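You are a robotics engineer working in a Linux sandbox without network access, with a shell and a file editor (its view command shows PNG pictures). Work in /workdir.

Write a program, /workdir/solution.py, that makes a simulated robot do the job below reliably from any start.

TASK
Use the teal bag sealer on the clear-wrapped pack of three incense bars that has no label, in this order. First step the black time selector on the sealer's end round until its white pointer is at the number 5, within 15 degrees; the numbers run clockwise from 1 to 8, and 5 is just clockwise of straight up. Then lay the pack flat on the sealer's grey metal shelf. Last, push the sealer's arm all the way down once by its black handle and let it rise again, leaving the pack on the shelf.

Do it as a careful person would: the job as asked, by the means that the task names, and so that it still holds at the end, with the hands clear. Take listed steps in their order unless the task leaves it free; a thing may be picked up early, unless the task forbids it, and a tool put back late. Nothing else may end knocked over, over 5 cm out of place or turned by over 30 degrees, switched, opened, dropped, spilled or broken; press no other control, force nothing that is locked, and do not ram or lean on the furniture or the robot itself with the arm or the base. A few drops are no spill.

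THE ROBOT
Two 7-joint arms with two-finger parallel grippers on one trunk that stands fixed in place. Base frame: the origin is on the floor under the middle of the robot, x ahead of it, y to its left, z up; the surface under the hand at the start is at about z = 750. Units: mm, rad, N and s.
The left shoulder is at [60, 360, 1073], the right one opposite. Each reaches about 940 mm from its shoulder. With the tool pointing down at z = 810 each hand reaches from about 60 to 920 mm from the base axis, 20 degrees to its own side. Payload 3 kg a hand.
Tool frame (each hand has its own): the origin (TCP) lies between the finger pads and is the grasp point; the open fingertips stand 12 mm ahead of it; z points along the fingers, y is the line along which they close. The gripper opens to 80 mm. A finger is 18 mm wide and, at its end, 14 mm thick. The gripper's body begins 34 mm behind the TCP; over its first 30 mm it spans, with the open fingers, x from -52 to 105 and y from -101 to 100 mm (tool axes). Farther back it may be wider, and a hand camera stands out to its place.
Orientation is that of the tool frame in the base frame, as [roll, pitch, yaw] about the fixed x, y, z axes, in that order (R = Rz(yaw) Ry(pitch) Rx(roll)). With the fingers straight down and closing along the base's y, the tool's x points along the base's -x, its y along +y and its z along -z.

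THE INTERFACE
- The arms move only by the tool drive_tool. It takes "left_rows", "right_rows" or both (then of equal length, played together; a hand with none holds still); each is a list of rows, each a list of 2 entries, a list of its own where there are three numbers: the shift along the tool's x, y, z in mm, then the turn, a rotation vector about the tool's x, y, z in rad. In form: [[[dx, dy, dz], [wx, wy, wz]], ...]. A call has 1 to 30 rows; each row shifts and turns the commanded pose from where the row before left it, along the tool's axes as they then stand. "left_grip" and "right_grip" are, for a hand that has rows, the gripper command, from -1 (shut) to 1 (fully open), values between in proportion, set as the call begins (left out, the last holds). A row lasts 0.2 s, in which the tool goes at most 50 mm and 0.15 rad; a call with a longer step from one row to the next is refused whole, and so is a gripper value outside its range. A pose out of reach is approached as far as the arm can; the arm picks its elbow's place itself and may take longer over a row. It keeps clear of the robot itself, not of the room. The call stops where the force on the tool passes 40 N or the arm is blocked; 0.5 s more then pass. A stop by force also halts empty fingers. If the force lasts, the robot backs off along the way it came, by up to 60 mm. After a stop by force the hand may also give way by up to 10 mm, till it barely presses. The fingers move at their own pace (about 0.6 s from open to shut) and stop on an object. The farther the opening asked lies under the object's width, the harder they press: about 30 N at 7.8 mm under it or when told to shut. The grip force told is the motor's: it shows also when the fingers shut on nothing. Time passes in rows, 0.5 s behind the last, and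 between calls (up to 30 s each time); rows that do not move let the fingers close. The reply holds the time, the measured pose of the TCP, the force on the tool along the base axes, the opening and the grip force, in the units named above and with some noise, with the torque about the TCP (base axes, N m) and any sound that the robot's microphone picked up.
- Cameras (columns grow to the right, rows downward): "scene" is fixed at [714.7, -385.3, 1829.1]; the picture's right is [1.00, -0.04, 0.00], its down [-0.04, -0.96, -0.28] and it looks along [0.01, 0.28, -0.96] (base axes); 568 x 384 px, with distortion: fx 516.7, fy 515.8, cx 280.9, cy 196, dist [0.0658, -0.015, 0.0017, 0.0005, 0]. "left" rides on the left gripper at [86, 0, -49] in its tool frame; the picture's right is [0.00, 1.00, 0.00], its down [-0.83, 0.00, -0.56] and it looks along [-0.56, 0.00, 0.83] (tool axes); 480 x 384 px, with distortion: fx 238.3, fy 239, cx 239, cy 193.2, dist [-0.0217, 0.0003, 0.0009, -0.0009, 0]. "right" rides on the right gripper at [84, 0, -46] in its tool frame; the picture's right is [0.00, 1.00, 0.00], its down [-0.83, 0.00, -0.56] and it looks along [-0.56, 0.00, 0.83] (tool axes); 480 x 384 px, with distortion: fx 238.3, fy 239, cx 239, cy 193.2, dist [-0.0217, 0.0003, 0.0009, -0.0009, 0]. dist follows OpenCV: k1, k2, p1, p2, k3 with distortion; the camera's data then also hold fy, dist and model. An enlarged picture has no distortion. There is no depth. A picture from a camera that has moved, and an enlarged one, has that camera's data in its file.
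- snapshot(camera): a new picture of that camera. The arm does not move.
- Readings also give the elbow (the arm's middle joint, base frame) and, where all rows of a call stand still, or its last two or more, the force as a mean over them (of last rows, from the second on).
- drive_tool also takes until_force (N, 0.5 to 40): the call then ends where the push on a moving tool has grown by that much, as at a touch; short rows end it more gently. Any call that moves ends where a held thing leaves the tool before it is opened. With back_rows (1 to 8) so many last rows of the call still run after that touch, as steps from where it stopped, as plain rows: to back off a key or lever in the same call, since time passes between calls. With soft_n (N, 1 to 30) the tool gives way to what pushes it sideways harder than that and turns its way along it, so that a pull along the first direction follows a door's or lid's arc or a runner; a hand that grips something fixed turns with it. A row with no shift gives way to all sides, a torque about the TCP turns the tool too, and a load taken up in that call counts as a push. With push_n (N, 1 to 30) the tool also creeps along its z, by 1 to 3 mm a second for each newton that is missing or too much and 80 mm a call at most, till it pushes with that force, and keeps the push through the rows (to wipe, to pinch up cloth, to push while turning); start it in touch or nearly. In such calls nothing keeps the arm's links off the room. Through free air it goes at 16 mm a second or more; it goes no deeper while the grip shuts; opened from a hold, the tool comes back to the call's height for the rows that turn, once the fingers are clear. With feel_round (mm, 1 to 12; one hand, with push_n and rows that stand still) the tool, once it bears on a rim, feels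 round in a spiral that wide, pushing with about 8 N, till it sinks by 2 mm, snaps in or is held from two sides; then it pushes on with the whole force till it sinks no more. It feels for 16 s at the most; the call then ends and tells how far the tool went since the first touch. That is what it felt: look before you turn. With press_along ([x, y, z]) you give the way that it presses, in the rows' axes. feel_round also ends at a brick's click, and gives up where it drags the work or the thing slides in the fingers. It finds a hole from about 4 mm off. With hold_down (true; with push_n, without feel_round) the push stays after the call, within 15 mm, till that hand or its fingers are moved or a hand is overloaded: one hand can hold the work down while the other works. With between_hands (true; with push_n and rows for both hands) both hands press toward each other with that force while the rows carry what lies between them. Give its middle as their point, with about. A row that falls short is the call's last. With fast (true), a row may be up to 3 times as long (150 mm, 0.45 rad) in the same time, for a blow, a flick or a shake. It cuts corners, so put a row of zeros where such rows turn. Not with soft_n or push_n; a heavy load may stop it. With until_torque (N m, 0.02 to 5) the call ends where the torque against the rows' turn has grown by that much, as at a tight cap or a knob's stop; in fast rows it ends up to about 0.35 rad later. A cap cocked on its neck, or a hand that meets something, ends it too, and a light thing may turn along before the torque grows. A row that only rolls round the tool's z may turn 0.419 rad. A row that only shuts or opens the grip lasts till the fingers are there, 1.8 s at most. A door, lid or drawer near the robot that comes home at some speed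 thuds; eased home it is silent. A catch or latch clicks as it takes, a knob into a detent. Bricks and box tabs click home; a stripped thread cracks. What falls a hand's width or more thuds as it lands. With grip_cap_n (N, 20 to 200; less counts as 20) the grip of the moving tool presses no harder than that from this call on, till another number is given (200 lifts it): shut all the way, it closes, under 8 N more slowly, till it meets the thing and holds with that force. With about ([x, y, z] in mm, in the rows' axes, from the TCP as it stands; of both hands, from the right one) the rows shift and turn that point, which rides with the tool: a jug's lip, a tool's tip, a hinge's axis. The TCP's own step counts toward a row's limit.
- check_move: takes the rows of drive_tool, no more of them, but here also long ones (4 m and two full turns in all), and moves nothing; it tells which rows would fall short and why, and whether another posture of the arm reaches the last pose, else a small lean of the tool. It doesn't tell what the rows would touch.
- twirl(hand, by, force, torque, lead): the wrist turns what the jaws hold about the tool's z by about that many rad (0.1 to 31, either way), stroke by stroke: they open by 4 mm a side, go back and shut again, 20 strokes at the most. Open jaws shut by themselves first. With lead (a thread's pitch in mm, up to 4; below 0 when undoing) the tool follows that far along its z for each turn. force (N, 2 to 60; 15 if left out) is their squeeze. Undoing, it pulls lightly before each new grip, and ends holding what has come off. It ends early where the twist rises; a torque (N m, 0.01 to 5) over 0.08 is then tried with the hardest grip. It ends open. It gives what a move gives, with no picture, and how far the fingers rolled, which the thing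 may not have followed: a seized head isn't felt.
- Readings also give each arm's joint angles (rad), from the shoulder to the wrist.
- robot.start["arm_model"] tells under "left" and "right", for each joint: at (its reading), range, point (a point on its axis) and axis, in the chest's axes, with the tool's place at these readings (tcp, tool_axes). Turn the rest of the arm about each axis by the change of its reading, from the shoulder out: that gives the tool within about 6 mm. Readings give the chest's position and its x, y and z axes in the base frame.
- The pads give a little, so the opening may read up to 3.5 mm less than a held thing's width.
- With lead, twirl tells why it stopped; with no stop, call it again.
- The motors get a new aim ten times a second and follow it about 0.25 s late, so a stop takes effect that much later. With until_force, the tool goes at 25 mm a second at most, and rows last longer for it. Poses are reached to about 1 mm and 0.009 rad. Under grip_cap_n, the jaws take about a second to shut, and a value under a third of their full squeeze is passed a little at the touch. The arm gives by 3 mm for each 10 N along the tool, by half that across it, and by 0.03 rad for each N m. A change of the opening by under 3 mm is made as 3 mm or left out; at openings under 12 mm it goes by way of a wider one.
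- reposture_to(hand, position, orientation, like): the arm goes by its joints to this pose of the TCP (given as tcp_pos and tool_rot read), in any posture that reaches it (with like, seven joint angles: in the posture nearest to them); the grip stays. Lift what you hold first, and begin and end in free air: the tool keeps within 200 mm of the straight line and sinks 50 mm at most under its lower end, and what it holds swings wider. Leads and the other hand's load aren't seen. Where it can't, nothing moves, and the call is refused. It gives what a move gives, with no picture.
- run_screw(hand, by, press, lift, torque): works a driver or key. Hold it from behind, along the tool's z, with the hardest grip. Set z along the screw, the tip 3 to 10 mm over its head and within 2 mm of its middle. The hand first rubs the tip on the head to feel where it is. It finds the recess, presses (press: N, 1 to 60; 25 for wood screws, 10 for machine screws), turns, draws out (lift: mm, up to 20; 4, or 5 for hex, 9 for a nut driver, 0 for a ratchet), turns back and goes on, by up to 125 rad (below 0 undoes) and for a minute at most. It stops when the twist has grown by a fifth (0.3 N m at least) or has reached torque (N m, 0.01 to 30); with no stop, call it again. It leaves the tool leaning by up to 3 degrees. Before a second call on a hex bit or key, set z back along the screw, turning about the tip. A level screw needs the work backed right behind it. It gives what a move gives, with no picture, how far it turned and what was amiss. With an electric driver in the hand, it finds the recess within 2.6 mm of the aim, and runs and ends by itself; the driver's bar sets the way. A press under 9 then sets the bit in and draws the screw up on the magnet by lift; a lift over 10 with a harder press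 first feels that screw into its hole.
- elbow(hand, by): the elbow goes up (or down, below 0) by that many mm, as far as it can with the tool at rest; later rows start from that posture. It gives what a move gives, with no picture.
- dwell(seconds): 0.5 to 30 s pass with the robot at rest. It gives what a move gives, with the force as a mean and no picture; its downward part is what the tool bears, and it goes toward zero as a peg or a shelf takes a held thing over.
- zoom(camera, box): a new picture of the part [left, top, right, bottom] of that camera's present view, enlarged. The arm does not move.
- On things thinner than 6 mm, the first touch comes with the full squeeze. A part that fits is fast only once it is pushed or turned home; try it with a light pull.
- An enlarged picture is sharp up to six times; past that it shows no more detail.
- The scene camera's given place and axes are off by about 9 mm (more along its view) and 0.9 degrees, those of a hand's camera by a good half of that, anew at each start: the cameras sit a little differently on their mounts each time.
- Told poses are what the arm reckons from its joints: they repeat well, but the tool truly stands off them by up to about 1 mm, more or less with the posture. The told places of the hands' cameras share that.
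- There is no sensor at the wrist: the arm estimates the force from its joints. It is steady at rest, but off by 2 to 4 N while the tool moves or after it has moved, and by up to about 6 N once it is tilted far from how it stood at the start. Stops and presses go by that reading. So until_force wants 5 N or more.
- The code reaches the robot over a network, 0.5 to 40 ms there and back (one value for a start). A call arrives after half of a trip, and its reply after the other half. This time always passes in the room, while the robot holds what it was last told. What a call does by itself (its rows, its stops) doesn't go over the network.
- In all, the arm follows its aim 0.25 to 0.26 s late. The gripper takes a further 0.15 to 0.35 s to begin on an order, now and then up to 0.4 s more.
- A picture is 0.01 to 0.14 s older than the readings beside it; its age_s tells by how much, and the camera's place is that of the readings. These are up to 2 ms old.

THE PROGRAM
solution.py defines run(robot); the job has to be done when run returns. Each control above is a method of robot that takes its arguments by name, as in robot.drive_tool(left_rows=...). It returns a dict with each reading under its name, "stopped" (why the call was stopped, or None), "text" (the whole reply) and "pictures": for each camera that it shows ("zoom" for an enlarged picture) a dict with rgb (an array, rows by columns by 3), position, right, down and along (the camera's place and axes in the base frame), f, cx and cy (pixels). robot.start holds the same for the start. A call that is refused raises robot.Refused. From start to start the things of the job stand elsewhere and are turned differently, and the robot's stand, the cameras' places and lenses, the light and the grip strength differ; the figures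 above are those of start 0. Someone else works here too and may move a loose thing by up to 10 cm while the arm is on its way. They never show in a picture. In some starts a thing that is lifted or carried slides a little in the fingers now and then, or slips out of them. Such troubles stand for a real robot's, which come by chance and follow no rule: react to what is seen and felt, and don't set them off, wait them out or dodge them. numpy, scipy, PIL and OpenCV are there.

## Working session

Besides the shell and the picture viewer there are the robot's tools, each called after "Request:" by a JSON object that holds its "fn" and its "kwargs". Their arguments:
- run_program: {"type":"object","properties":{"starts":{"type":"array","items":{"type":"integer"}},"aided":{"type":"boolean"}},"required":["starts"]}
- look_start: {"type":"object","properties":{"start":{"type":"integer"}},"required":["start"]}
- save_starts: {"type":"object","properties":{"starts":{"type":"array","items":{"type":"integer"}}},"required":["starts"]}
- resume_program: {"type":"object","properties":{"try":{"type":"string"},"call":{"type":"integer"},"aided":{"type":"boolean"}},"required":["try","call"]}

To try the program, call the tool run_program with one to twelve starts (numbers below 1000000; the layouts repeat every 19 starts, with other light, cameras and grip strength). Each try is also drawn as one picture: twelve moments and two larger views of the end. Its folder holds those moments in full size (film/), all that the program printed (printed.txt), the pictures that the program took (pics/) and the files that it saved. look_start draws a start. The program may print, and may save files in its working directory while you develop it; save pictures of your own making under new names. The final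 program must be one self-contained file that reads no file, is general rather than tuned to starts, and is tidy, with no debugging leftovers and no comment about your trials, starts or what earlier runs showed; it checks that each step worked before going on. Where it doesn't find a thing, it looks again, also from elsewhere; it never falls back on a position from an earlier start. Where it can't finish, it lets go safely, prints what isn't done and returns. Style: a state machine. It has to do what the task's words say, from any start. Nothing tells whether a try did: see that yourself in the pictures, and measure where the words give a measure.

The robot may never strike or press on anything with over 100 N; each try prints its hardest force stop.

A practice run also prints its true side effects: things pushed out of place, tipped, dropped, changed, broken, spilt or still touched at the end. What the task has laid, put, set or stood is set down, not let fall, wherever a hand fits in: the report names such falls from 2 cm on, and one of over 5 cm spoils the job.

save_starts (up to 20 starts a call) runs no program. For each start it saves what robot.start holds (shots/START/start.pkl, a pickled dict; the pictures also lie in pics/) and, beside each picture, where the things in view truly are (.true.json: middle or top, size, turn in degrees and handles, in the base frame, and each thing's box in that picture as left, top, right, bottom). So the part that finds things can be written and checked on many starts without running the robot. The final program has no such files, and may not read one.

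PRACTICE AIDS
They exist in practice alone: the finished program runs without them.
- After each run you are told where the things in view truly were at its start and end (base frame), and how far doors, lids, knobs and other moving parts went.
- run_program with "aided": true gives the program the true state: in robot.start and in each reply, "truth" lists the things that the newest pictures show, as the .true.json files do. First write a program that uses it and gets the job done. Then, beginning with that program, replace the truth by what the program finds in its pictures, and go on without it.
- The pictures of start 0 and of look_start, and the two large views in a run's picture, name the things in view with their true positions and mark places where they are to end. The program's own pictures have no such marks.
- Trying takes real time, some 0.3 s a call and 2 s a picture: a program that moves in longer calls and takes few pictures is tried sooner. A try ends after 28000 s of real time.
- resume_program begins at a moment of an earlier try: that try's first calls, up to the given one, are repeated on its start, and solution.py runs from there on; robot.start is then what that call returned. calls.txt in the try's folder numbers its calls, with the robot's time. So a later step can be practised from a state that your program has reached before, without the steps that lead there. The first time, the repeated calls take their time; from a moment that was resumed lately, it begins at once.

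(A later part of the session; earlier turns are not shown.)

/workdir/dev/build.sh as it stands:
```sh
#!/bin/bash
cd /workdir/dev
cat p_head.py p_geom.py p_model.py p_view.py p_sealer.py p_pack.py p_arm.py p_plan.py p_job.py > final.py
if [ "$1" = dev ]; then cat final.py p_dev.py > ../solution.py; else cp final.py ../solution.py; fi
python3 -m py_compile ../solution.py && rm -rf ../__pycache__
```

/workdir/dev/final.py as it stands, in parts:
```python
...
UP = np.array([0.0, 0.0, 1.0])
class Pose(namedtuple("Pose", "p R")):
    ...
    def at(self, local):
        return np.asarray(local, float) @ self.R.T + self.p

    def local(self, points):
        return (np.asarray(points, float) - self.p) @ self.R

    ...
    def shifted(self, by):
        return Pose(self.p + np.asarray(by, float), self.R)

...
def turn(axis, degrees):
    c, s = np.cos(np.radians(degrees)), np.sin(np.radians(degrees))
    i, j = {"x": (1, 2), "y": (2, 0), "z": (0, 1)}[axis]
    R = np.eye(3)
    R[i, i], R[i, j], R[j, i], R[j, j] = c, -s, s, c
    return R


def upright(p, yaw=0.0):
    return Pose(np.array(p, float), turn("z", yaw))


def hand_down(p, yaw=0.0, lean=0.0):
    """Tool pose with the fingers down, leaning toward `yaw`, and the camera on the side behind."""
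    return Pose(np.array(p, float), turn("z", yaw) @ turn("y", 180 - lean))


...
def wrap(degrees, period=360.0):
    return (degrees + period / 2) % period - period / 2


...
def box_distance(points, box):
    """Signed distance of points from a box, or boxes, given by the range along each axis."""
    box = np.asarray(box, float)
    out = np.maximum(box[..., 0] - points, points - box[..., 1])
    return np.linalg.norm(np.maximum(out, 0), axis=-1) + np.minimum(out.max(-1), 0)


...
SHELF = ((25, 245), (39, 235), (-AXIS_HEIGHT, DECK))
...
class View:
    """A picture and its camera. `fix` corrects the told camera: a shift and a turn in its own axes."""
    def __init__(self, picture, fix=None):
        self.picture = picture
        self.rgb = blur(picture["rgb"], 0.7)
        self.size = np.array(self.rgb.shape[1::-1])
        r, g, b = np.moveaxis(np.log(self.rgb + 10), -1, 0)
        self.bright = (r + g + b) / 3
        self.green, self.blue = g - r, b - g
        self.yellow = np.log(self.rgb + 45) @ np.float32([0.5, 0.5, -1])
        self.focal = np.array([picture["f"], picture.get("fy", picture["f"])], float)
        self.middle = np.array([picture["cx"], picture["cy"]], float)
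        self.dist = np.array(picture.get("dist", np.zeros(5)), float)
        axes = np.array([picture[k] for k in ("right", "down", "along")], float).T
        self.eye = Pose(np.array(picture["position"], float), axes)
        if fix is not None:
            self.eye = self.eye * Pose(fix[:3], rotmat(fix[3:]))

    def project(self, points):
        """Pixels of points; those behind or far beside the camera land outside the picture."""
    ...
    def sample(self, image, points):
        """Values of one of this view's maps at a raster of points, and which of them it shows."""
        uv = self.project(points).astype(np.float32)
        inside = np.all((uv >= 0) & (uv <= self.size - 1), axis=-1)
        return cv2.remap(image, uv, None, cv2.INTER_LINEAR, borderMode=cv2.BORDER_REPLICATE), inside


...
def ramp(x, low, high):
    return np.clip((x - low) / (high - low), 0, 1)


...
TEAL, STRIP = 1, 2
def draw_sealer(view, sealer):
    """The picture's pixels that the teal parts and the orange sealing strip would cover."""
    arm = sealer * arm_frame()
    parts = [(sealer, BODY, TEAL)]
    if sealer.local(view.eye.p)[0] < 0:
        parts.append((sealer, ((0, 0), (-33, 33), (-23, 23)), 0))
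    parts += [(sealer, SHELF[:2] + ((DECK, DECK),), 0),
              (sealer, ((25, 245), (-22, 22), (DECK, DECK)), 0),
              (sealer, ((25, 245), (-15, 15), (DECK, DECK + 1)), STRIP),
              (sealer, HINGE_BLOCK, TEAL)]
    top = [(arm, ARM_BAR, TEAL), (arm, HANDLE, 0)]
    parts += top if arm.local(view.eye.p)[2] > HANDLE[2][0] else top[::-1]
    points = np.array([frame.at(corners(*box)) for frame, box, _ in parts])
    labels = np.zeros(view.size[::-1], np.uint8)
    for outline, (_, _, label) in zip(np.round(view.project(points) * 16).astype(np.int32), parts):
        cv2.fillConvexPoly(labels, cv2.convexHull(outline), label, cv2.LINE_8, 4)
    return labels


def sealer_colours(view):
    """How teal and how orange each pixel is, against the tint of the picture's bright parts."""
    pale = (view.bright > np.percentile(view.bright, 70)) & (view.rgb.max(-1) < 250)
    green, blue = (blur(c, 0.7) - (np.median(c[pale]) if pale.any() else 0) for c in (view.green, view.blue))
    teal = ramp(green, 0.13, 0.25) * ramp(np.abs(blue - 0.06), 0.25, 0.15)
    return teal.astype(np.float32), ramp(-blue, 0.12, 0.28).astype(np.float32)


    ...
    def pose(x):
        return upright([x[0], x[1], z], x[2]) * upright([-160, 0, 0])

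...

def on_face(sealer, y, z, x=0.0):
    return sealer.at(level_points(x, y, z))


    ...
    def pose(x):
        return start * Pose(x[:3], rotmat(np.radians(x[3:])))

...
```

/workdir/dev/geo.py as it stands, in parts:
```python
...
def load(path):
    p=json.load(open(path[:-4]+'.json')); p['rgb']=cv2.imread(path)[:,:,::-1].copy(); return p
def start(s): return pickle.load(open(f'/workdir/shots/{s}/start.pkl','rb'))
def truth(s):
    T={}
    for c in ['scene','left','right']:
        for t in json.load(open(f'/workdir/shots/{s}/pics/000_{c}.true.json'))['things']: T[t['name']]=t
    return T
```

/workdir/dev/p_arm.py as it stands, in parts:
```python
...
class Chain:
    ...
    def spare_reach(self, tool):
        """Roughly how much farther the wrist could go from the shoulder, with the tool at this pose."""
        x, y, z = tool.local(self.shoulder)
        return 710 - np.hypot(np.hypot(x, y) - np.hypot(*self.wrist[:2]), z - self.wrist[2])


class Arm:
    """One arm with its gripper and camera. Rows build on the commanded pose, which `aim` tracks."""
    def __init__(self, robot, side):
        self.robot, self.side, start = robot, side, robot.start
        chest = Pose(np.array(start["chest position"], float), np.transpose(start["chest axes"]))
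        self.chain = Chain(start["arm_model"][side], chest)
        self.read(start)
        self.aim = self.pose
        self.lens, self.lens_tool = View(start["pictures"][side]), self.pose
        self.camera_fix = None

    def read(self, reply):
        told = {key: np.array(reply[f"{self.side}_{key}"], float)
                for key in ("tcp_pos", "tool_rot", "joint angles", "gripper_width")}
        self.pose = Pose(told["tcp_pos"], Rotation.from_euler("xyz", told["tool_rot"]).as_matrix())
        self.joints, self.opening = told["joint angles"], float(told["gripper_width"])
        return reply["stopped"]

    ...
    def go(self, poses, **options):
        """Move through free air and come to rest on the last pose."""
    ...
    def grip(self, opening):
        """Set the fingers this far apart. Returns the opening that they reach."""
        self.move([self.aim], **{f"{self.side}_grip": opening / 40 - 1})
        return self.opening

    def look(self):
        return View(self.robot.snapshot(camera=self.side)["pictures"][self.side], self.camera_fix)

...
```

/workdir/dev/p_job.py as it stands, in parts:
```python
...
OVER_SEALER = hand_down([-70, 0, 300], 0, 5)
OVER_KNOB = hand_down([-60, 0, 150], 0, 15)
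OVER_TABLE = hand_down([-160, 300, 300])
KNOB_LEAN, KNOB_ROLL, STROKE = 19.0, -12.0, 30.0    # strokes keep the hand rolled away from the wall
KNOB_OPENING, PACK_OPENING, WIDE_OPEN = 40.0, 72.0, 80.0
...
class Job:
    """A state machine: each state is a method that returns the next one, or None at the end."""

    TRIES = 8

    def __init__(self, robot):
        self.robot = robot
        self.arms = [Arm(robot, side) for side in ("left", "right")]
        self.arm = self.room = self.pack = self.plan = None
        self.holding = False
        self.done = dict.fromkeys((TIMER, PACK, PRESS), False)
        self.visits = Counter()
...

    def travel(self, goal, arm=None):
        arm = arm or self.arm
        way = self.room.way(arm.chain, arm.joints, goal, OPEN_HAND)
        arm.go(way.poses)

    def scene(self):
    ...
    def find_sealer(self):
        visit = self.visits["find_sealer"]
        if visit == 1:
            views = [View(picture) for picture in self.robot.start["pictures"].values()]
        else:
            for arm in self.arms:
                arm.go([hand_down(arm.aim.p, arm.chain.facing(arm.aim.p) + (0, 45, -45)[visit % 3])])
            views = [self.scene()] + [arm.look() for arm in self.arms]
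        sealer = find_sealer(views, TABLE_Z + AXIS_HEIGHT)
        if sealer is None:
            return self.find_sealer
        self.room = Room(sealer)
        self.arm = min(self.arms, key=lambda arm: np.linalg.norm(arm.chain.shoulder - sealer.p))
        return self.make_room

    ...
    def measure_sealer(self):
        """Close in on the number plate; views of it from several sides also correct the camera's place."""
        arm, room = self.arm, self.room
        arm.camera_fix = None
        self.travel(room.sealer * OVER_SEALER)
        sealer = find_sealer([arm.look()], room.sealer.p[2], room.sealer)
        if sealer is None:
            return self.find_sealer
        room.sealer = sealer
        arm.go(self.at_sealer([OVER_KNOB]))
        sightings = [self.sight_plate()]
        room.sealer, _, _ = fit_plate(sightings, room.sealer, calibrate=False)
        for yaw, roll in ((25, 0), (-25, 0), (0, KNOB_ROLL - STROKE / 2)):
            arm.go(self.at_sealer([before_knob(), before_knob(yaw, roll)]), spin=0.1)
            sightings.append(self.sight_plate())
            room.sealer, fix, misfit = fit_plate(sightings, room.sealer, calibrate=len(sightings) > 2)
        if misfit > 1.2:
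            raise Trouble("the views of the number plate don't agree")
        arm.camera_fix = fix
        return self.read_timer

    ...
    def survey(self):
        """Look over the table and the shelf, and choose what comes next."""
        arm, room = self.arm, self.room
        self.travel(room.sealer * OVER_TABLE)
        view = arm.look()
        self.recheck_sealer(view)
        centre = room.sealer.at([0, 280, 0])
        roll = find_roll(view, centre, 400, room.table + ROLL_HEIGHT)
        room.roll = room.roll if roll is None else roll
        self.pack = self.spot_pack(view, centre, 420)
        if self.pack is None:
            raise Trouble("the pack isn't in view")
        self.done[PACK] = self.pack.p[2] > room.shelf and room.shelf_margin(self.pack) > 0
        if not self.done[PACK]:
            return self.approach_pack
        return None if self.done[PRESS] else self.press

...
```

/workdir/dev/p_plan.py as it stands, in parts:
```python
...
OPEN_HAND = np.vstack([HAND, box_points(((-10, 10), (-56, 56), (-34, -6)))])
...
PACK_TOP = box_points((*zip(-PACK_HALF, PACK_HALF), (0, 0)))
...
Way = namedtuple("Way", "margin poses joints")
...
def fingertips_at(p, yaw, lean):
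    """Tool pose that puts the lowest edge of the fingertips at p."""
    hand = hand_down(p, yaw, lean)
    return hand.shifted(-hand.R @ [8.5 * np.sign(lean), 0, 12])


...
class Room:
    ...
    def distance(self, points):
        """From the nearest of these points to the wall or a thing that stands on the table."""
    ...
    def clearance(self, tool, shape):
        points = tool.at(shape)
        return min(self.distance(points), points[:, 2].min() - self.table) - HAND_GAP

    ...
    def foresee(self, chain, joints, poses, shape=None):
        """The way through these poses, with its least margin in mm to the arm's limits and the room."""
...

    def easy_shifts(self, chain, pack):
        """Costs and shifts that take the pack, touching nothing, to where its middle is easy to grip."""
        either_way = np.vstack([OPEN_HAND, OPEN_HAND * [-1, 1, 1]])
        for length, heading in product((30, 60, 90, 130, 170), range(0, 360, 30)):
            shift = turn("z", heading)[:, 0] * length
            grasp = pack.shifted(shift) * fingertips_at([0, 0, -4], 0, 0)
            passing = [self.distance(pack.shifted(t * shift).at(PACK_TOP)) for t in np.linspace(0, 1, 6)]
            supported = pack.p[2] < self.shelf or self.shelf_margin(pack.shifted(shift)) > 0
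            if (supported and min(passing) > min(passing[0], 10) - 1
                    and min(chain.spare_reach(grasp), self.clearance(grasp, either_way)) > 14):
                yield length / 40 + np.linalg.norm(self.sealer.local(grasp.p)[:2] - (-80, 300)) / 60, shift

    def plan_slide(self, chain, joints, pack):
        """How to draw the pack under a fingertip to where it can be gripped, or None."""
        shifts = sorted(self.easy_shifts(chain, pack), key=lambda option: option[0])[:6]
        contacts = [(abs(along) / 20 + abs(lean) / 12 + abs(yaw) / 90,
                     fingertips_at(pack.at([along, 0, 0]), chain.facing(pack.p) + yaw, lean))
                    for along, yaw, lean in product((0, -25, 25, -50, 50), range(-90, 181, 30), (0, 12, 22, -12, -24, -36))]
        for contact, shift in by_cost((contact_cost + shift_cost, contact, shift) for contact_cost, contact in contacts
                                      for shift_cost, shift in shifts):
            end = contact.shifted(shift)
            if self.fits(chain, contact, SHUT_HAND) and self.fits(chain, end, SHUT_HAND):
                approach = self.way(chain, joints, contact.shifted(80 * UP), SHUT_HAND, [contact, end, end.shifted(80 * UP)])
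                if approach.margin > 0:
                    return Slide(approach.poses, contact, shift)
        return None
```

```bash
cd /workdir; ls runs/007_start3 runs/007_start3/pics | head -50; cut -c1-250 runs/007_start3/log.txt
```

```text
runs/007_start3:
calls.txt
film
film.png
log.txt
pics
pics.pkl
printed.txt
solution.py

runs/007_start3/pics:
000_left.json
000_left.png
000_right.json
000_right.png
000_scene.json
000_scene.png
004_right.json
004_right.png
006_zoom.json
006_zoom.png
008_zoom.json
008_zoom.png
011_zoom.json
011_zoom.png
013_zoom.json
013_zoom.png
016_zoom.json
016_zoom.png
047_zoom.json
047_zoom.png
051_right.json
051_right.png
== find_sealer
   sealer err [-4.8 -4.5  0. ] -1.0 dial 38.6 roll None true [487.0, 129.0, 774.0]
== make_room
  1 t=4.3 l n=13 {} p=[443.8, 427.4, 1203.3] F=[0.3, 0.2, 1.5] w=80.0 q=[0.15, -0.56, -0.25, 2.26, -0.13, 1.43, 0.13] el=[ -35.  395. 1383.]  
   sealer err [-4.8 -4.5  0. ] -1.0 dial 38.6 roll None true [487.0, 129.0, 774.0]
== measure_sealer
  2 t=6.4 r n=8 {} p=[574.6, -313.0, 1082.7] F=[-0.2, -0.4, 0.3] w=80.0 q=[-0.06, -0.15, 0.15, 2.23, 0.01, 0.97, 0.1] el=[  95. -350. 1398.]  
  3 snapshot right
  4 t=8.4 r n=6 {} p=[584.1, -313.7, 932.8] F=[0.8, 0.3, 0.9] w=80.0 q=[-0.06, 0.07, 0.14, 2.48, -0.1, 0.34, 0.17] el=[ 165. -354. 1382.]  
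  5 zoom right
  6 t=11.3 r n=11 {} p=[601.0, -337.3, 812.7] F=[1.7, 2.3, 0.8] w=80.0 q=[-0.5, 0.49, 0.42, 2.4, -0.49, 0.01, -0.11] el=[ 264. -434. 1317.]  
  7 zoom right
  8 t=14.3 r n=12 {} p=[601.1, -289.9, 812.4] F=[1.2, 0.0, 0.0] w=80.0 q=[0.6, 0.47, -0.44, 2.39, -0.15, 0.05, 0.81] el=[ 253. -271. 1321.]  
  9 zoom right
  10 t=17.4 r n=12 {} p=[595.0, -295.5, 813.7] F=[1.0, -0.5, 0.6] w=80.0 q=[1.08, 0.64, -0.87, 2.37, -0.45, 0.16, 0.72] el=[ 225. -186. 1295.]  
  11 zoom right
   sealer err [ 0.5 -0.7  1.1] 0.1 dial 38.6 roll None true [487.0, 129.0, 774.0]
== read_timer
  12 t=19.5 r n=7 {} p=[595.1, -311.5, 818.7] F=[0.9, 0.8, 0.4] w=80.0 q=[0.14, 0.4, -0.09, 2.44, -0.3, -0.04, 0.35] el=[ 259. -339. 1331.]  
  13 zoom right
   sealer err [ 0.5 -0.7  1.1] 0.1 dial 38.6 roll None true [487.0, 129.0, 774.0]
== turn_timer
  14 t=20.8 r n=1 {'right_grip': 0.0} p=[595.1, -311.3, 818.7] F=[0.9, 1.0, 0.4] w=40.0 q=[0.14, 0.4, -0.09, 2.44, -0.3, -0.04, 0.35] el=[ 259. -339. 1331.]  
  15 t=23.1 r n=9 {} p=[607.6, -310.3, 785.5] F=[0.5, -0.1, 1.0] w=40.0 q=[0.98, 0.73, -0.8, 2.32, -0.41, 0.1, 0.69] el=[ 250. -183. 1271.]  
  16 t=25.1 r n=7 {'until_force': 8.0} p=[632.2, -309.7, 785.7] F=[0.7, -0.4, 0.4] w=40.0 q=[0.91, 0.74, -0.75, 2.24, -0.39, 0.14, 0.66] el=[ 263. -191. 1265.]  
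  17 t=26.2 r n=1 {'right_grip': -1.0} p=[631.8, -309.3, 785.4] F=[0.3, 1.6, 0.4] w=23.1 q=[0.91, 0.74, -0.75, 2.24, -0.39, 0.14, 0.66] el=[ 263. -190. 1265.]  
  18 t=28.9 r n=11 {} p=[632.2, -310.4, 786.0] F=[0.0, 3.2, 0.2] w=23.1 q=[-0.0, 0.56, 0.04, 2.29, -0.3, -0.04, 0.33] el=[ 297. -358. 1298.]  
  19 t=30.0 r n=1 {'right_grip': 0.0} p=[631.9, -311.9, 786.2] F=[0.3, 1.7, 0.0] w=40.0 q=[-0.0, 0.56, 0.04, 2.29, -0.3, -0.04, 0.33] el=[ 297. -358. 1298.]  
  20 t=32.1 r n=8 {} p=[628.3, -310.2, 786.1] F=[-0.3, 0.4, 0.0] w=40.0 q=[0.92, 0.74, -0.76, 2.25, -0.36, 0.13, 0.62] el=[ 260. -189. 1267.]  
  21 t=33.2 r n=3 {'until_force': 8.0} p=[632.1, -310.4, 786.0] F=[-0.4, 0.1, -0.3] w=40.0 q=[0.91, 0.74, -0.75, 2.24, -0.36, 0.14, 0.62] el=[ 262. -191. 1265.]  
  22 t=34.3 r n=1 {'right_grip': -1.0} p=[632.3, -309.6, 785.9] F=[-0.3, 2.7, -0.1] w=23.2 q=[0.91, 0.74, -0.75, 2.24, -0.36, 0.14, 0.62] el=[ 262. -191. 1265.]  
  23 t=37.0 r n=11 {} p=[632.4, -311.0, 786.5] F=[-0.2, 2.4, 1.2] w=23.2 q=[0.02, 0.56, 0.02, 2.3, -0.27, -0.04, 0.3] el=[ 297. -354. 1298.]  
  24 t=38.1 r n=1 {'right_grip': 0.0} p=[632.4, -311.2, 786.4] F=[0.9, 0.6, 0.2] w=40.2 q=[-0.0, 0.56, 0.04, 2.3, -0.27, -0.04, 0.3] el=[ 297. -358. 1298.]  
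  25 t=40.2 r n=8 {} p=[627.9, -310.7, 786.2] F=[0.0, -0.1, 0.4] w=40.2 q=[0.93, 0.74, -0.76, 2.26, -0.32, 0.13, 0.6] el=[ 260. -187. 1266.]  
  26 t=41.3 r n=3 {'until_force': 8.0} p=[632.4, -310.3, 786.3] F=[-0.4, 0.2, 0.7] w=40.2 q=[0.92, 0.75, -0.76, 2.24, -0.32, 0.13, 0.59] el=[ 262. -188. 1264.]  
  27 t=42.4 r n=1 {'right_grip': -1.0} p=[632.3, -309.8, 786.1] F=[-0.6, 1.4, 0.3] w=23.1 q=[0.92, 0.75, -0.76, 2.24, -0.32, 0.13, 0.59] el=[ 262. -188. 1264.]  
  28 t=45.2 r n=11 {} p=[632.6, -311.2, 786.5] F=[0.7, 1.6, 0.8] w=23.2 q=[0.02, 0.56, 0.03, 2.3, -0.24, -0.04, 0.28] el=[ 297. -354. 1298.]  
  29 t=46.1 r n=1 {'right_grip': 0.0} p=[632.7, -311.2, 786.6] F=[1.0, 0.8, 1.1] w=40.2 q=[0.02, 0.56, 0.03, 2.3, -0.24, -0.04, 0.28] el=[ 297. -354. 1298.]  
  30 t=48.2 r n=8 {} p=[628.5, -310.1, 786.3] F=[-1.2, 0.6, 0.1] w=40.2 q=[0.93, 0.74, -0.77, 2.25, -0.33, 0.13, 0.61] el=[ 259. -187. 1265.]  
  31 t=49.3 r n=3 {'until_force': 8.0} p=[632.3, -310.4, 786.2] F=[-1.9, 0.8, 0.4] w=40.2 q=[0.92, 0.75, -0.76, 2.24, -0.33, 0.13, 0.61] el=[ 261. -188. 1264.]  
  32 t=50.4 r n=1 {'right_grip': -1.0} p=[632.3, -309.9, 786.1] F=[-2.0, 2.5, 0.3] w=23.2 q=[0.92, 0.75, -0.76, 2.24, -0.33, 0.13, 0.61] el=[ 261. -188. 1264.]  
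  33 t=53.1 r n=11 {} p=[632.2, -311.6, 786.8] F=[-1.5, 2.0, 0.5] w=23.2 q=[0.0, 0.56, 0.04, 2.3, -0.25, -0.04, 0.29] el=[ 297. -357. 1298.]  
  34 t=54.2 r n=1 {'right_grip': 0.0} p=[632.3, -311.5, 786.9] F=[-0.6, 1.1, 0.5] w=40.2 q=[0.0, 0.56, 0.04, 2.3, -0.25, -0.04, 0.29] el=[ 297. -357. 1298.]  
  35 t=55.7 r n=5 {} p=[607.1, -311.5, 786.4] F=[1.4, 0.9, 0.8] w=40.2 q=[0.03, 0.52, 0.01, 2.38, -0.25, -0.09, 0.3] el=[ 288. -353. 1307.]  
   sealer err [1.5 0.3 1.1] 0.1 dial 157.5 roll None true [487.0, 129.0, 774.0]
== read_timer
  36 t=56.8 r n=3 {} p=[594.9, -311.0, 819.2] F=[1.1, 0.8, 0.8] w=40.2 q=[0.14, 0.4, -0.09, 2.45, -0.25, -0.04, 0.32] el=[ 259. -339. 1331.]  
  37 t=57.9 r n=1 {'right_grip': 1.0} p=[595.0, -311.0, 819.2] F=[1.1, 0.7, 0.8] w=80.0 q=[0.14, 0.4, -0.09, 2.45, -0.25, -0.04, 0.32] el=[ 259. -339. 1331.]  
  38 zoom right
  39 t=60.4 r n=9 {} p=[579.3, -310.8, 1084.7] F=[-0.1, 0.3, 0.4] w=80.0 q=[-0.01, -0.13, 0.11, 2.21, 0.01, 0.98, 0.09] el=[ 100. -352. 1397.]  
   sealer err [1.5 0.3 1.1] 0.1 dial 157.5 roll None true [487.0, 129.0, 774.0]
== survey
  40 t=63.0 r n=10 {} p=[489.3, -10.7, 1083.6] F=[0.4, -0.3, 0.0] w=80.0 q=[0.25, 0.01, 0.44, 2.02, -0.01, 1.11, 0.69] el=[ 127. -307. 1388.]  
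  41 snapshot right
   sealer err [1.5 0.3 1.1] 0.1 dial 157.5 roll None true [487.0, 129.0, 774.0]
== recover
   sealer err [1.5 0.3 1.1] 0.1 dial 157.5 roll None true [487.0, 129.0, 774.0]
```

View /workdir/runs/007_start3/pics/051_right.png

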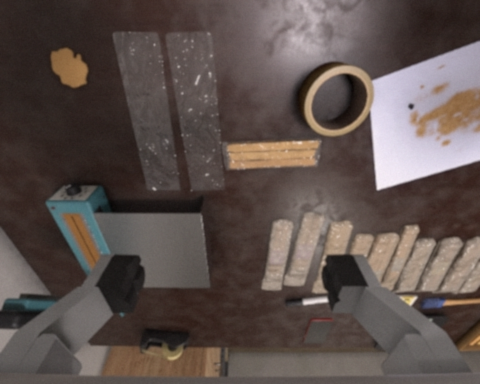

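View /workdir/runs/007_start3/pics/047_zoom.png

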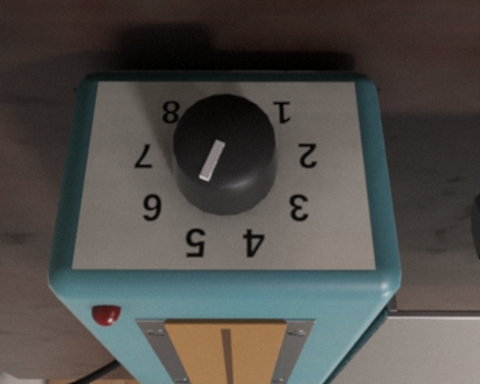

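```bash
cd /workdir/dev; python3 - <<'E'
import pickle
P=pickle.load(open('../runs/007_start3/pics.pkl','rb'))
for k,v in P[-1][3].items(): print(v)
s=open('p_view.py').read()
s=s.replace('''        self.size = np.array(self.rgb.shape[1::-1])
''','''        self.size = np.array(self.rgb.shape[1::-1])
        self.shown = np.ones(self.rgb.shape[:2], np.uint8)      # 0 where the fingers are in the way
''').replace("        self.picture = picture\n","")
s=s.replace('''        inside = np.all((uv >= 0) & (uv <= self.size - 1), axis=-1)
''','''        inside = cv2.remap(self.shown, uv, None, cv2.INTER_NEAREST) > 0
''')
open('p_view.py','w').write(s)

s=open('p_sealer.py').read()
s=s.replace('''label, cv2.LINE_8, 4)
    return labels
''','''label, cv2.LINE_8, 4)
    return labels * view.shown
''')
s=s.replace("teal = ramp(green, 0.13, 0.25) * ramp(np.abs(blue - 0.06), 0.25, 0.15)","teal = ramp(green, 0.13, 0.25) * ramp(np.abs(blue - 0.06), 0.25, 0.15) * view.shown")
s=s.replace('''def on_face(''','''def arm_is_up(view, sealer):
    """The sealing strip shows only while the sealer's arm is raised."""
    strip = draw_sealer(view, sealer) == STRIP
    return strip.any() and sealer_colours(view)[1][strip].mean() > 0.4


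def on_face(''')
open('p_sealer.py','w').write(s)

s=open('p_arm.py').read()
s=s.replace('''        self.lens, self.lens_tool = View(start["pictures"][side]), self.pose
        self.camera_fix = None
''','''        self.camera_fix = None
        self.first_view, self.first_pose = self.view(start["pictures"][side]), self.pose
''')
s=s[:s.index('    def look(self)')]+'''    def view(self, picture):
        """A view from this hand's camera, without the lower corners that the fingers hide."""
        view = View(picture, self.camera_fix)
        tips = self.pose.at([[15, side * (self.opening / 2 - 6), 14] for side in (-1, 1)])
        (left, top), (right, _) = np.maximum(view.project(tips), 0).astype(int)
        view.shown[top:, :left] = view.shown[top:, right:] = 0
        return view

    def look(self):
        return self.view(self.robot.snapshot(camera=self.side)["pictures"][self.side])

    def zoom(self, point, width):
        """An enlarged view, about `width` mm across, round this point."""
        lens, point = self.first_view, self.first_pose.at(self.pose.local(point))
        share = np.clip(width * lens.focal[0] / lens.eye.local(point)[2] / lens.size[0], 1 / 6, 1)
        half = share * lens.size / 2
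        middle = np.clip(lens.project(point), half, lens.size - half)
        box = [int(edge) for edge in np.r_[middle - half, middle + half]]
        return self.view(self.robot.zoom(camera=self.side, box=box)["pictures"]["zoom"])


'''
open('p_arm.py','w').write(s)

s=open('p_model.py').read()
s=s.replace('''
BODY =''','''BARE_TABLE = ((-260, 75), (275, 490))   # between the empty bags, the labelled packs and the paper

BODY =''')
open('p_model.py','w').write(s)

s=open('p_plan.py').read()
a=s.index('    def easy_shifts');b=s.index('    def plan_slide')
s=s[:a]+'''    def easy_shifts(self, chain, pack):
        """Costs and shifts, shortest first, that take the pack past nothing to where it is easy to grip."""
        support = SHELF[:2] if pack.p[2] > self.shelf else BARE_TABLE

        def overhang(pack):
            return max(0.0, box_distance(self.sealer.local(pack.at(PACK_TOP))[:, :2], support).max())

        def easy(grasp):
            return min(chain.spare_reach(grasp), self.clearance(grasp, OPEN_HAND)) > 6

        for length, heading in product((20, 35, 50, 70, 95, 125, 160), range(0, 360, 20)):
            shift = turn("z", heading)[:, 0] * length
            passing = [self.distance(pack.shifted(t * shift).at(PACK_TOP)) for t in np.linspace(0, 1, 6)]
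            if min(passing) > min(passing[0], 10) - 1 and overhang(pack.shifted(shift)) < overhang(pack) + 1:
                grips = [abs(along) for along, yaw in product((0, -15, 15, -30, 30), (0, 180))
                         if easy(pack.shifted(shift) * fingertips_at([along, 0, -4], yaw, 0))]
                if grips:
                    yield length / 25 + grips[0] / 20, shift

'''+s[b:]
s=s.replace("Costs and shifts, shortest first, that","Costs and shifts that")
open('p_plan.py','w').write(s)

s=open('p_job.py').read()
s=s.replace('''OVER_TABLE = hand_down([-160, 300, 300])
''','''OVER_TABLE = [hand_down(p) for p in ([-130, 260, 360], [-270, 300, 330], [-20, 220, 310], [-200, 90, 330])]
''')
s=s.replace('''    def travel(self, goal, arm=None):
        arm = arm or self.arm
        way = self.room.way(arm.chain, arm.joints, goal, OPEN_HAND)
        arm.go(way.poses)
''','''    def travel(self, place):
        """Go to a place in the sealer's frame, rising first where that keeps the arm clearer."""
        arm, room, ways = self.arm, self.room, []
        for rise in (0, 80, 160):
            up = room.foresee(arm.chain, arm.joints, [arm.aim.shifted(rise * UP)])
            across = room.way(arm.chain, up.joints, room.sealer * place, OPEN_HAND)
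            ways.append(Way(min(up.margin, across.margin), up.poses + across.poses, across.joints))
            if ways[-1].margin > 0:
                break
        arm.go(max(ways, key=lambda way: way.margin).poses)
''')
s=s.replace('''            views = [View(picture) for picture in self.robot.start["pictures"].values()]
''','''            views = [View(self.robot.start["pictures"]["scene"])] + [arm.first_view for arm in self.arms]
''')
s=s.replace("self.travel(room.sealer * OVER_SEALER)","self.travel(OVER_SEALER)").replace("self.travel(room.sealer * OVER_TABLE)","self.travel(OVER_TABLE[0])")
s=s.replace("TRIES = 8","TRIES = 14")
open('p_job.py','w').write(s)
E
OMP_NUM_THREADS=1 python3 t11.py 6 9 15; cat > t12.py <<'E'
import pickle,time,sys
from geo import start,truth
exec(open('final.py').read())
np.set_printoptions(precision=1,suppress=True,linewidth=200)
class R: pass
for s in map(int,sys.argv[1:]):
    r=R();r.start=start(s);T=truth(s);d=T['sealer time dial'];S=upright(d['pivot'],np.degrees(np.arctan2(d['axis'][1],d['axis'][0])))
    V=[View(r.start['pictures']['scene'])]+[Arm(r,h).first_view for h in ('left','right')]
    f=find_sealer(V,783);print(s,'None' if f is None else f'{S.local(f.p)[:2]} {wrap(f.yaw-S.yaw):.1f}',end=' | ')
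E
./build.sh dev; python3 t12.py $(seq 0 18)
```

```text
{'name': 'sealer time dial', 'centre': [642.0, -311.0, 783.0], 'handles': [[640.0, -311.0, 783.0]], 'moves': 'turns', 'axis': [1.0, 0.0, 0.0], 'pivot': [649.0, -311.0, 783.0], 'now': 157.5, 'shut_open': [0.0, 270.0]}
{'name': 'unlabelled incense pack', 'centre': [585.0, 47.0, 756.0], 'size': [49.0, 166.0, 12.0], 'yaw': 3.0, 'tilt': 0, 'foot_top_z': [750.0, 762.0]}
{'name': 'sealer shelf', 'top': [785.0, -206.0, 812.0], 'size': [260.0, 210.0], 'yaw': -90.0}
{'name': 'sealer arm', 'centre': [804.0, -311.0, 917.0], 'handles': [[743.0, -311.0, 980.0]], 'moves': 'turns', 'axis': [0.0, -1.0, 0.0], 'pivot': [947.0, -310.0, 829.0], 'now': -0.0, 'shut_open': [0.0, 30.0]}
{'name': 'packing tape roll', 'centre': [487.0, 129.0, 774.0], 'size': [95.0, 94.0, 48.0], 'yaw': -90.0, 'tilt': 0, 'foot_top_z': [750.0, 798.0]}
{'name': 'new cellophane bag', 'centre': [538.0, -155.0, 750.0], 'corners': [[665.0, -190.0, 750.0], [666.0, -125.0, 750.0], [405.0, -120.0, 750.0], [404.0, -185.0, 750.0]], 'top_z': 751.0}
{'name': 'impulse bag sealer', 'centre': [810.0, -213.0, 797.0], 'size': [275.0, 320.0, 94.0], 'yaw': -90.0, 'tilt': 0, 'foot_top_z': [750.0, 844.0]}
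{'name': 'pino incense bar', 'centre': [830.0, 75.0, 756.0], 'size': [14.0, 165.0, 12.0], 'yaw': -91.0, 'tilt': 0, 'foot_top_z': [750.0, 762.0]}
{'name': 'pino label slip', 'centre': [847.0, 82.0, 762.0], 'corners': [[871.0, 66.0, 762.0], [872.0, 98.0, 762.0], [824.0, 98.0, 762.0], [823.0, 66.0, 762.0]], 'top_z': 762.0, 'own_corners': [[824.0, 98.0, 762.0], [823.0, 66.0, 762.0], [871.0, 66.0, 762.0], [872.0, 98.0, 762.0]], 'lies_open': 1.0}
{'name': 'resin lump', 'centre': [501.0, 265.0, 752.0], 'size': [8.0, 12.0, 6.0], 'yaw': -39.0, 'tilt': 15, 'foot_top_z': [747.0, 757.0]}
6 40 0.0s slide 0.3s (array([-0.41, -5.8 , 13.51]), array([ 0.17,  0.11, -0.98]), array([-17.5 , -30.31,   0.  ]))
9 40 0.1s slide 0.4s (array([-0., -0., 12.]), array([ 0.,  0., -1.]), array([95.,  0.,  0.]))
15 40 0.1s slide 0.3s (array([ 0.,  0., 12.]), array([ 0.,  0., -1.]), array([50.,  0.,  0.]))
0 [-1.3  1.3] -1.2 | 1 [-3.8  7.2] -3.0 | 2 [6.6 9.2] -1.4 | 3 [-6.6 -5.9] -0.1 | 4 [3.8 2.5] 0.5 | 5 [-0.6  5.6] -2.0 | 6 [  6.2 -10.6] -0.5 | 7 [-6.3  2.3] -0.5 | 8 [-7.4 -1.6] -0.4 | 9 [-0.2 -6.8] 0.9 | 10 [-4.9 -7.1] 1.0 | 11 [-1.1  6.8] 1.2 | 12 [3.2 0.2] 1.4 | 13 [ 4.7 -5.8] 0.0 | 14 [-3.9  8.1] -0.4 | 15 [ 0.2 -7.8] 0.6 | 16 [ 4.4 -7.2] 1.4 | 17 [ 2.1 -4.6] 0.2 | 18 [ 5.2 -6.3] 0.4 | 
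```

Request:
{"fn": "run_program", "kwargs": {"starts": [3,6], "aided": true}}

```text
start 3: the program ran to its end; ended at 131 s after 71 calls; force stops 0; side effects: none; picture: runs/008_start3/film.png
truly, at the start (base frame, mm): sealer time dial middle [642.0, -310.0, 783.0], turned to 38.6 degrees (shut 0.0, open 270.0); unlabelled incense pack middle [585.0, 47.0, 756.0], turned 3.0 degrees; sealer shelf top [785.0, -205.0, 812.0], turned -90.0 degrees; sealer arm middle [804.0, -310.0, 917.0], turned to -0.0 degrees (shut 0.0, open 30.0); packing tape roll middle [487.0, 129.0, 774.0], turned -90.0 degrees; new cellophane bag middle [538.0, -75.0, 750.0]
truly, at the end (base frame, mm): sealer time dial middle [642.0, -311.0, 783.0], turned to 155.1 degrees (shut 0.0, open 270.0); unlabelled incense pack middle [784.0, -173.0, 818.0], turned -60.0 degrees; sealer shelf top [785.0, -205.0, 812.0], turned -90.0 degrees; sealer arm middle [804.0, -310.0, 917.0], turned to -0.0 degrees (shut 0.0, open 30.0); new cellophane bag middle [538.0, -75.0, 750.0]; new cellophane bag middle [538.0, -155.0, 750.0]; packing tape roll middle [487.0, 129.0, 774.0], turned -90.0 degrees
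truly, parts that move: sealer time dial turns from 0 (shut) to 270 (open) degrees: 38.6 at the start, 38.6 to 155.1 on the way, 155.1 at the end; sealer arm turns from 0 (shut) to 30 (open) degrees: -0 at the start, -0 to 29.3 on the way, -0 at the end
    65 press stopped in row 25 (right hand): the force on the tool changed by as much as was asked; the commanded pose now lies on the row's line, as far along as the tool got {'heard': 'thud'}
Done.
find_sealer@0 make_room@0 measure_sealer@1 read_timer@11 turn_timer@13 read_timer@35 survey@39 approach_pack@41 pick@43 carry@48 lay_down@50 survey@55 press@58 survey@69

start 6: the program ran to its end; ended at 153 s after 82 calls; force stops 0; side effects: none; picture: runs/008_start6/film.png
truly, at the start (base frame, mm): sealer time dial middle [742.0, -310.0, 783.0], turned to 38.6 degrees (shut 0.0, open 270.0); unlabelled incense pack middle [740.0, 81.0, 756.0], turned 37.0 degrees; sealer shelf top [885.0, -205.0, 812.0], turned -90.0 degrees; sealer arm middle [904.0, -310.0, 917.0], turned to -0.0 degrees (shut 0.0, open 30.0); packing tape roll middle [587.0, 129.0, 774.0], turned -90.0 degrees
truly, at the end (base frame, mm): sealer time dial middle [742.0, -311.0, 783.0], turned to 157.3 degrees (shut 0.0, open 270.0); unlabelled incense pack middle [826.0, -175.0, 818.0], turned 0.0 degrees; sealer shelf top [885.0, -205.0, 812.0], turned -90.0 degrees; sealer arm middle [904.0, -310.0, 917.0], turned to -0.0 degrees (shut 0.0, open 30.0); new cellophane bag middle [638.0, -75.0, 750.0]; new cellophane bag middle [638.0, -155.0, 750.0]; packing tape roll middle [587.0, 129.0, 774.0], turned -90.0 degrees
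truly, parts that move: sealer time dial turns from 0 (shut) to 270 (open) degrees: 38.6 at the start, 38.6 to 157.3 on the way, 157.3 at the end; sealer arm turns from 0 (shut) to 30 (open) degrees: -0 at the start, -0 to 29.1 on the way, -0 at the end
    75 press stopped in row 26 (right hand): the force on the tool changed by as much as was asked; the commanded pose now lies on the row's line, as far along as the tool got {'heard': 'thud'}
Done.
find_sealer@0 make_room@0 measure_sealer@1 read_timer@11 turn_timer@13 read_timer@35 survey@39 approach_pack@42 slide@44 survey@51 approach_pack@53 pick@55 carry@60 lay_down@62 survey@67 press@69 survey@79
```

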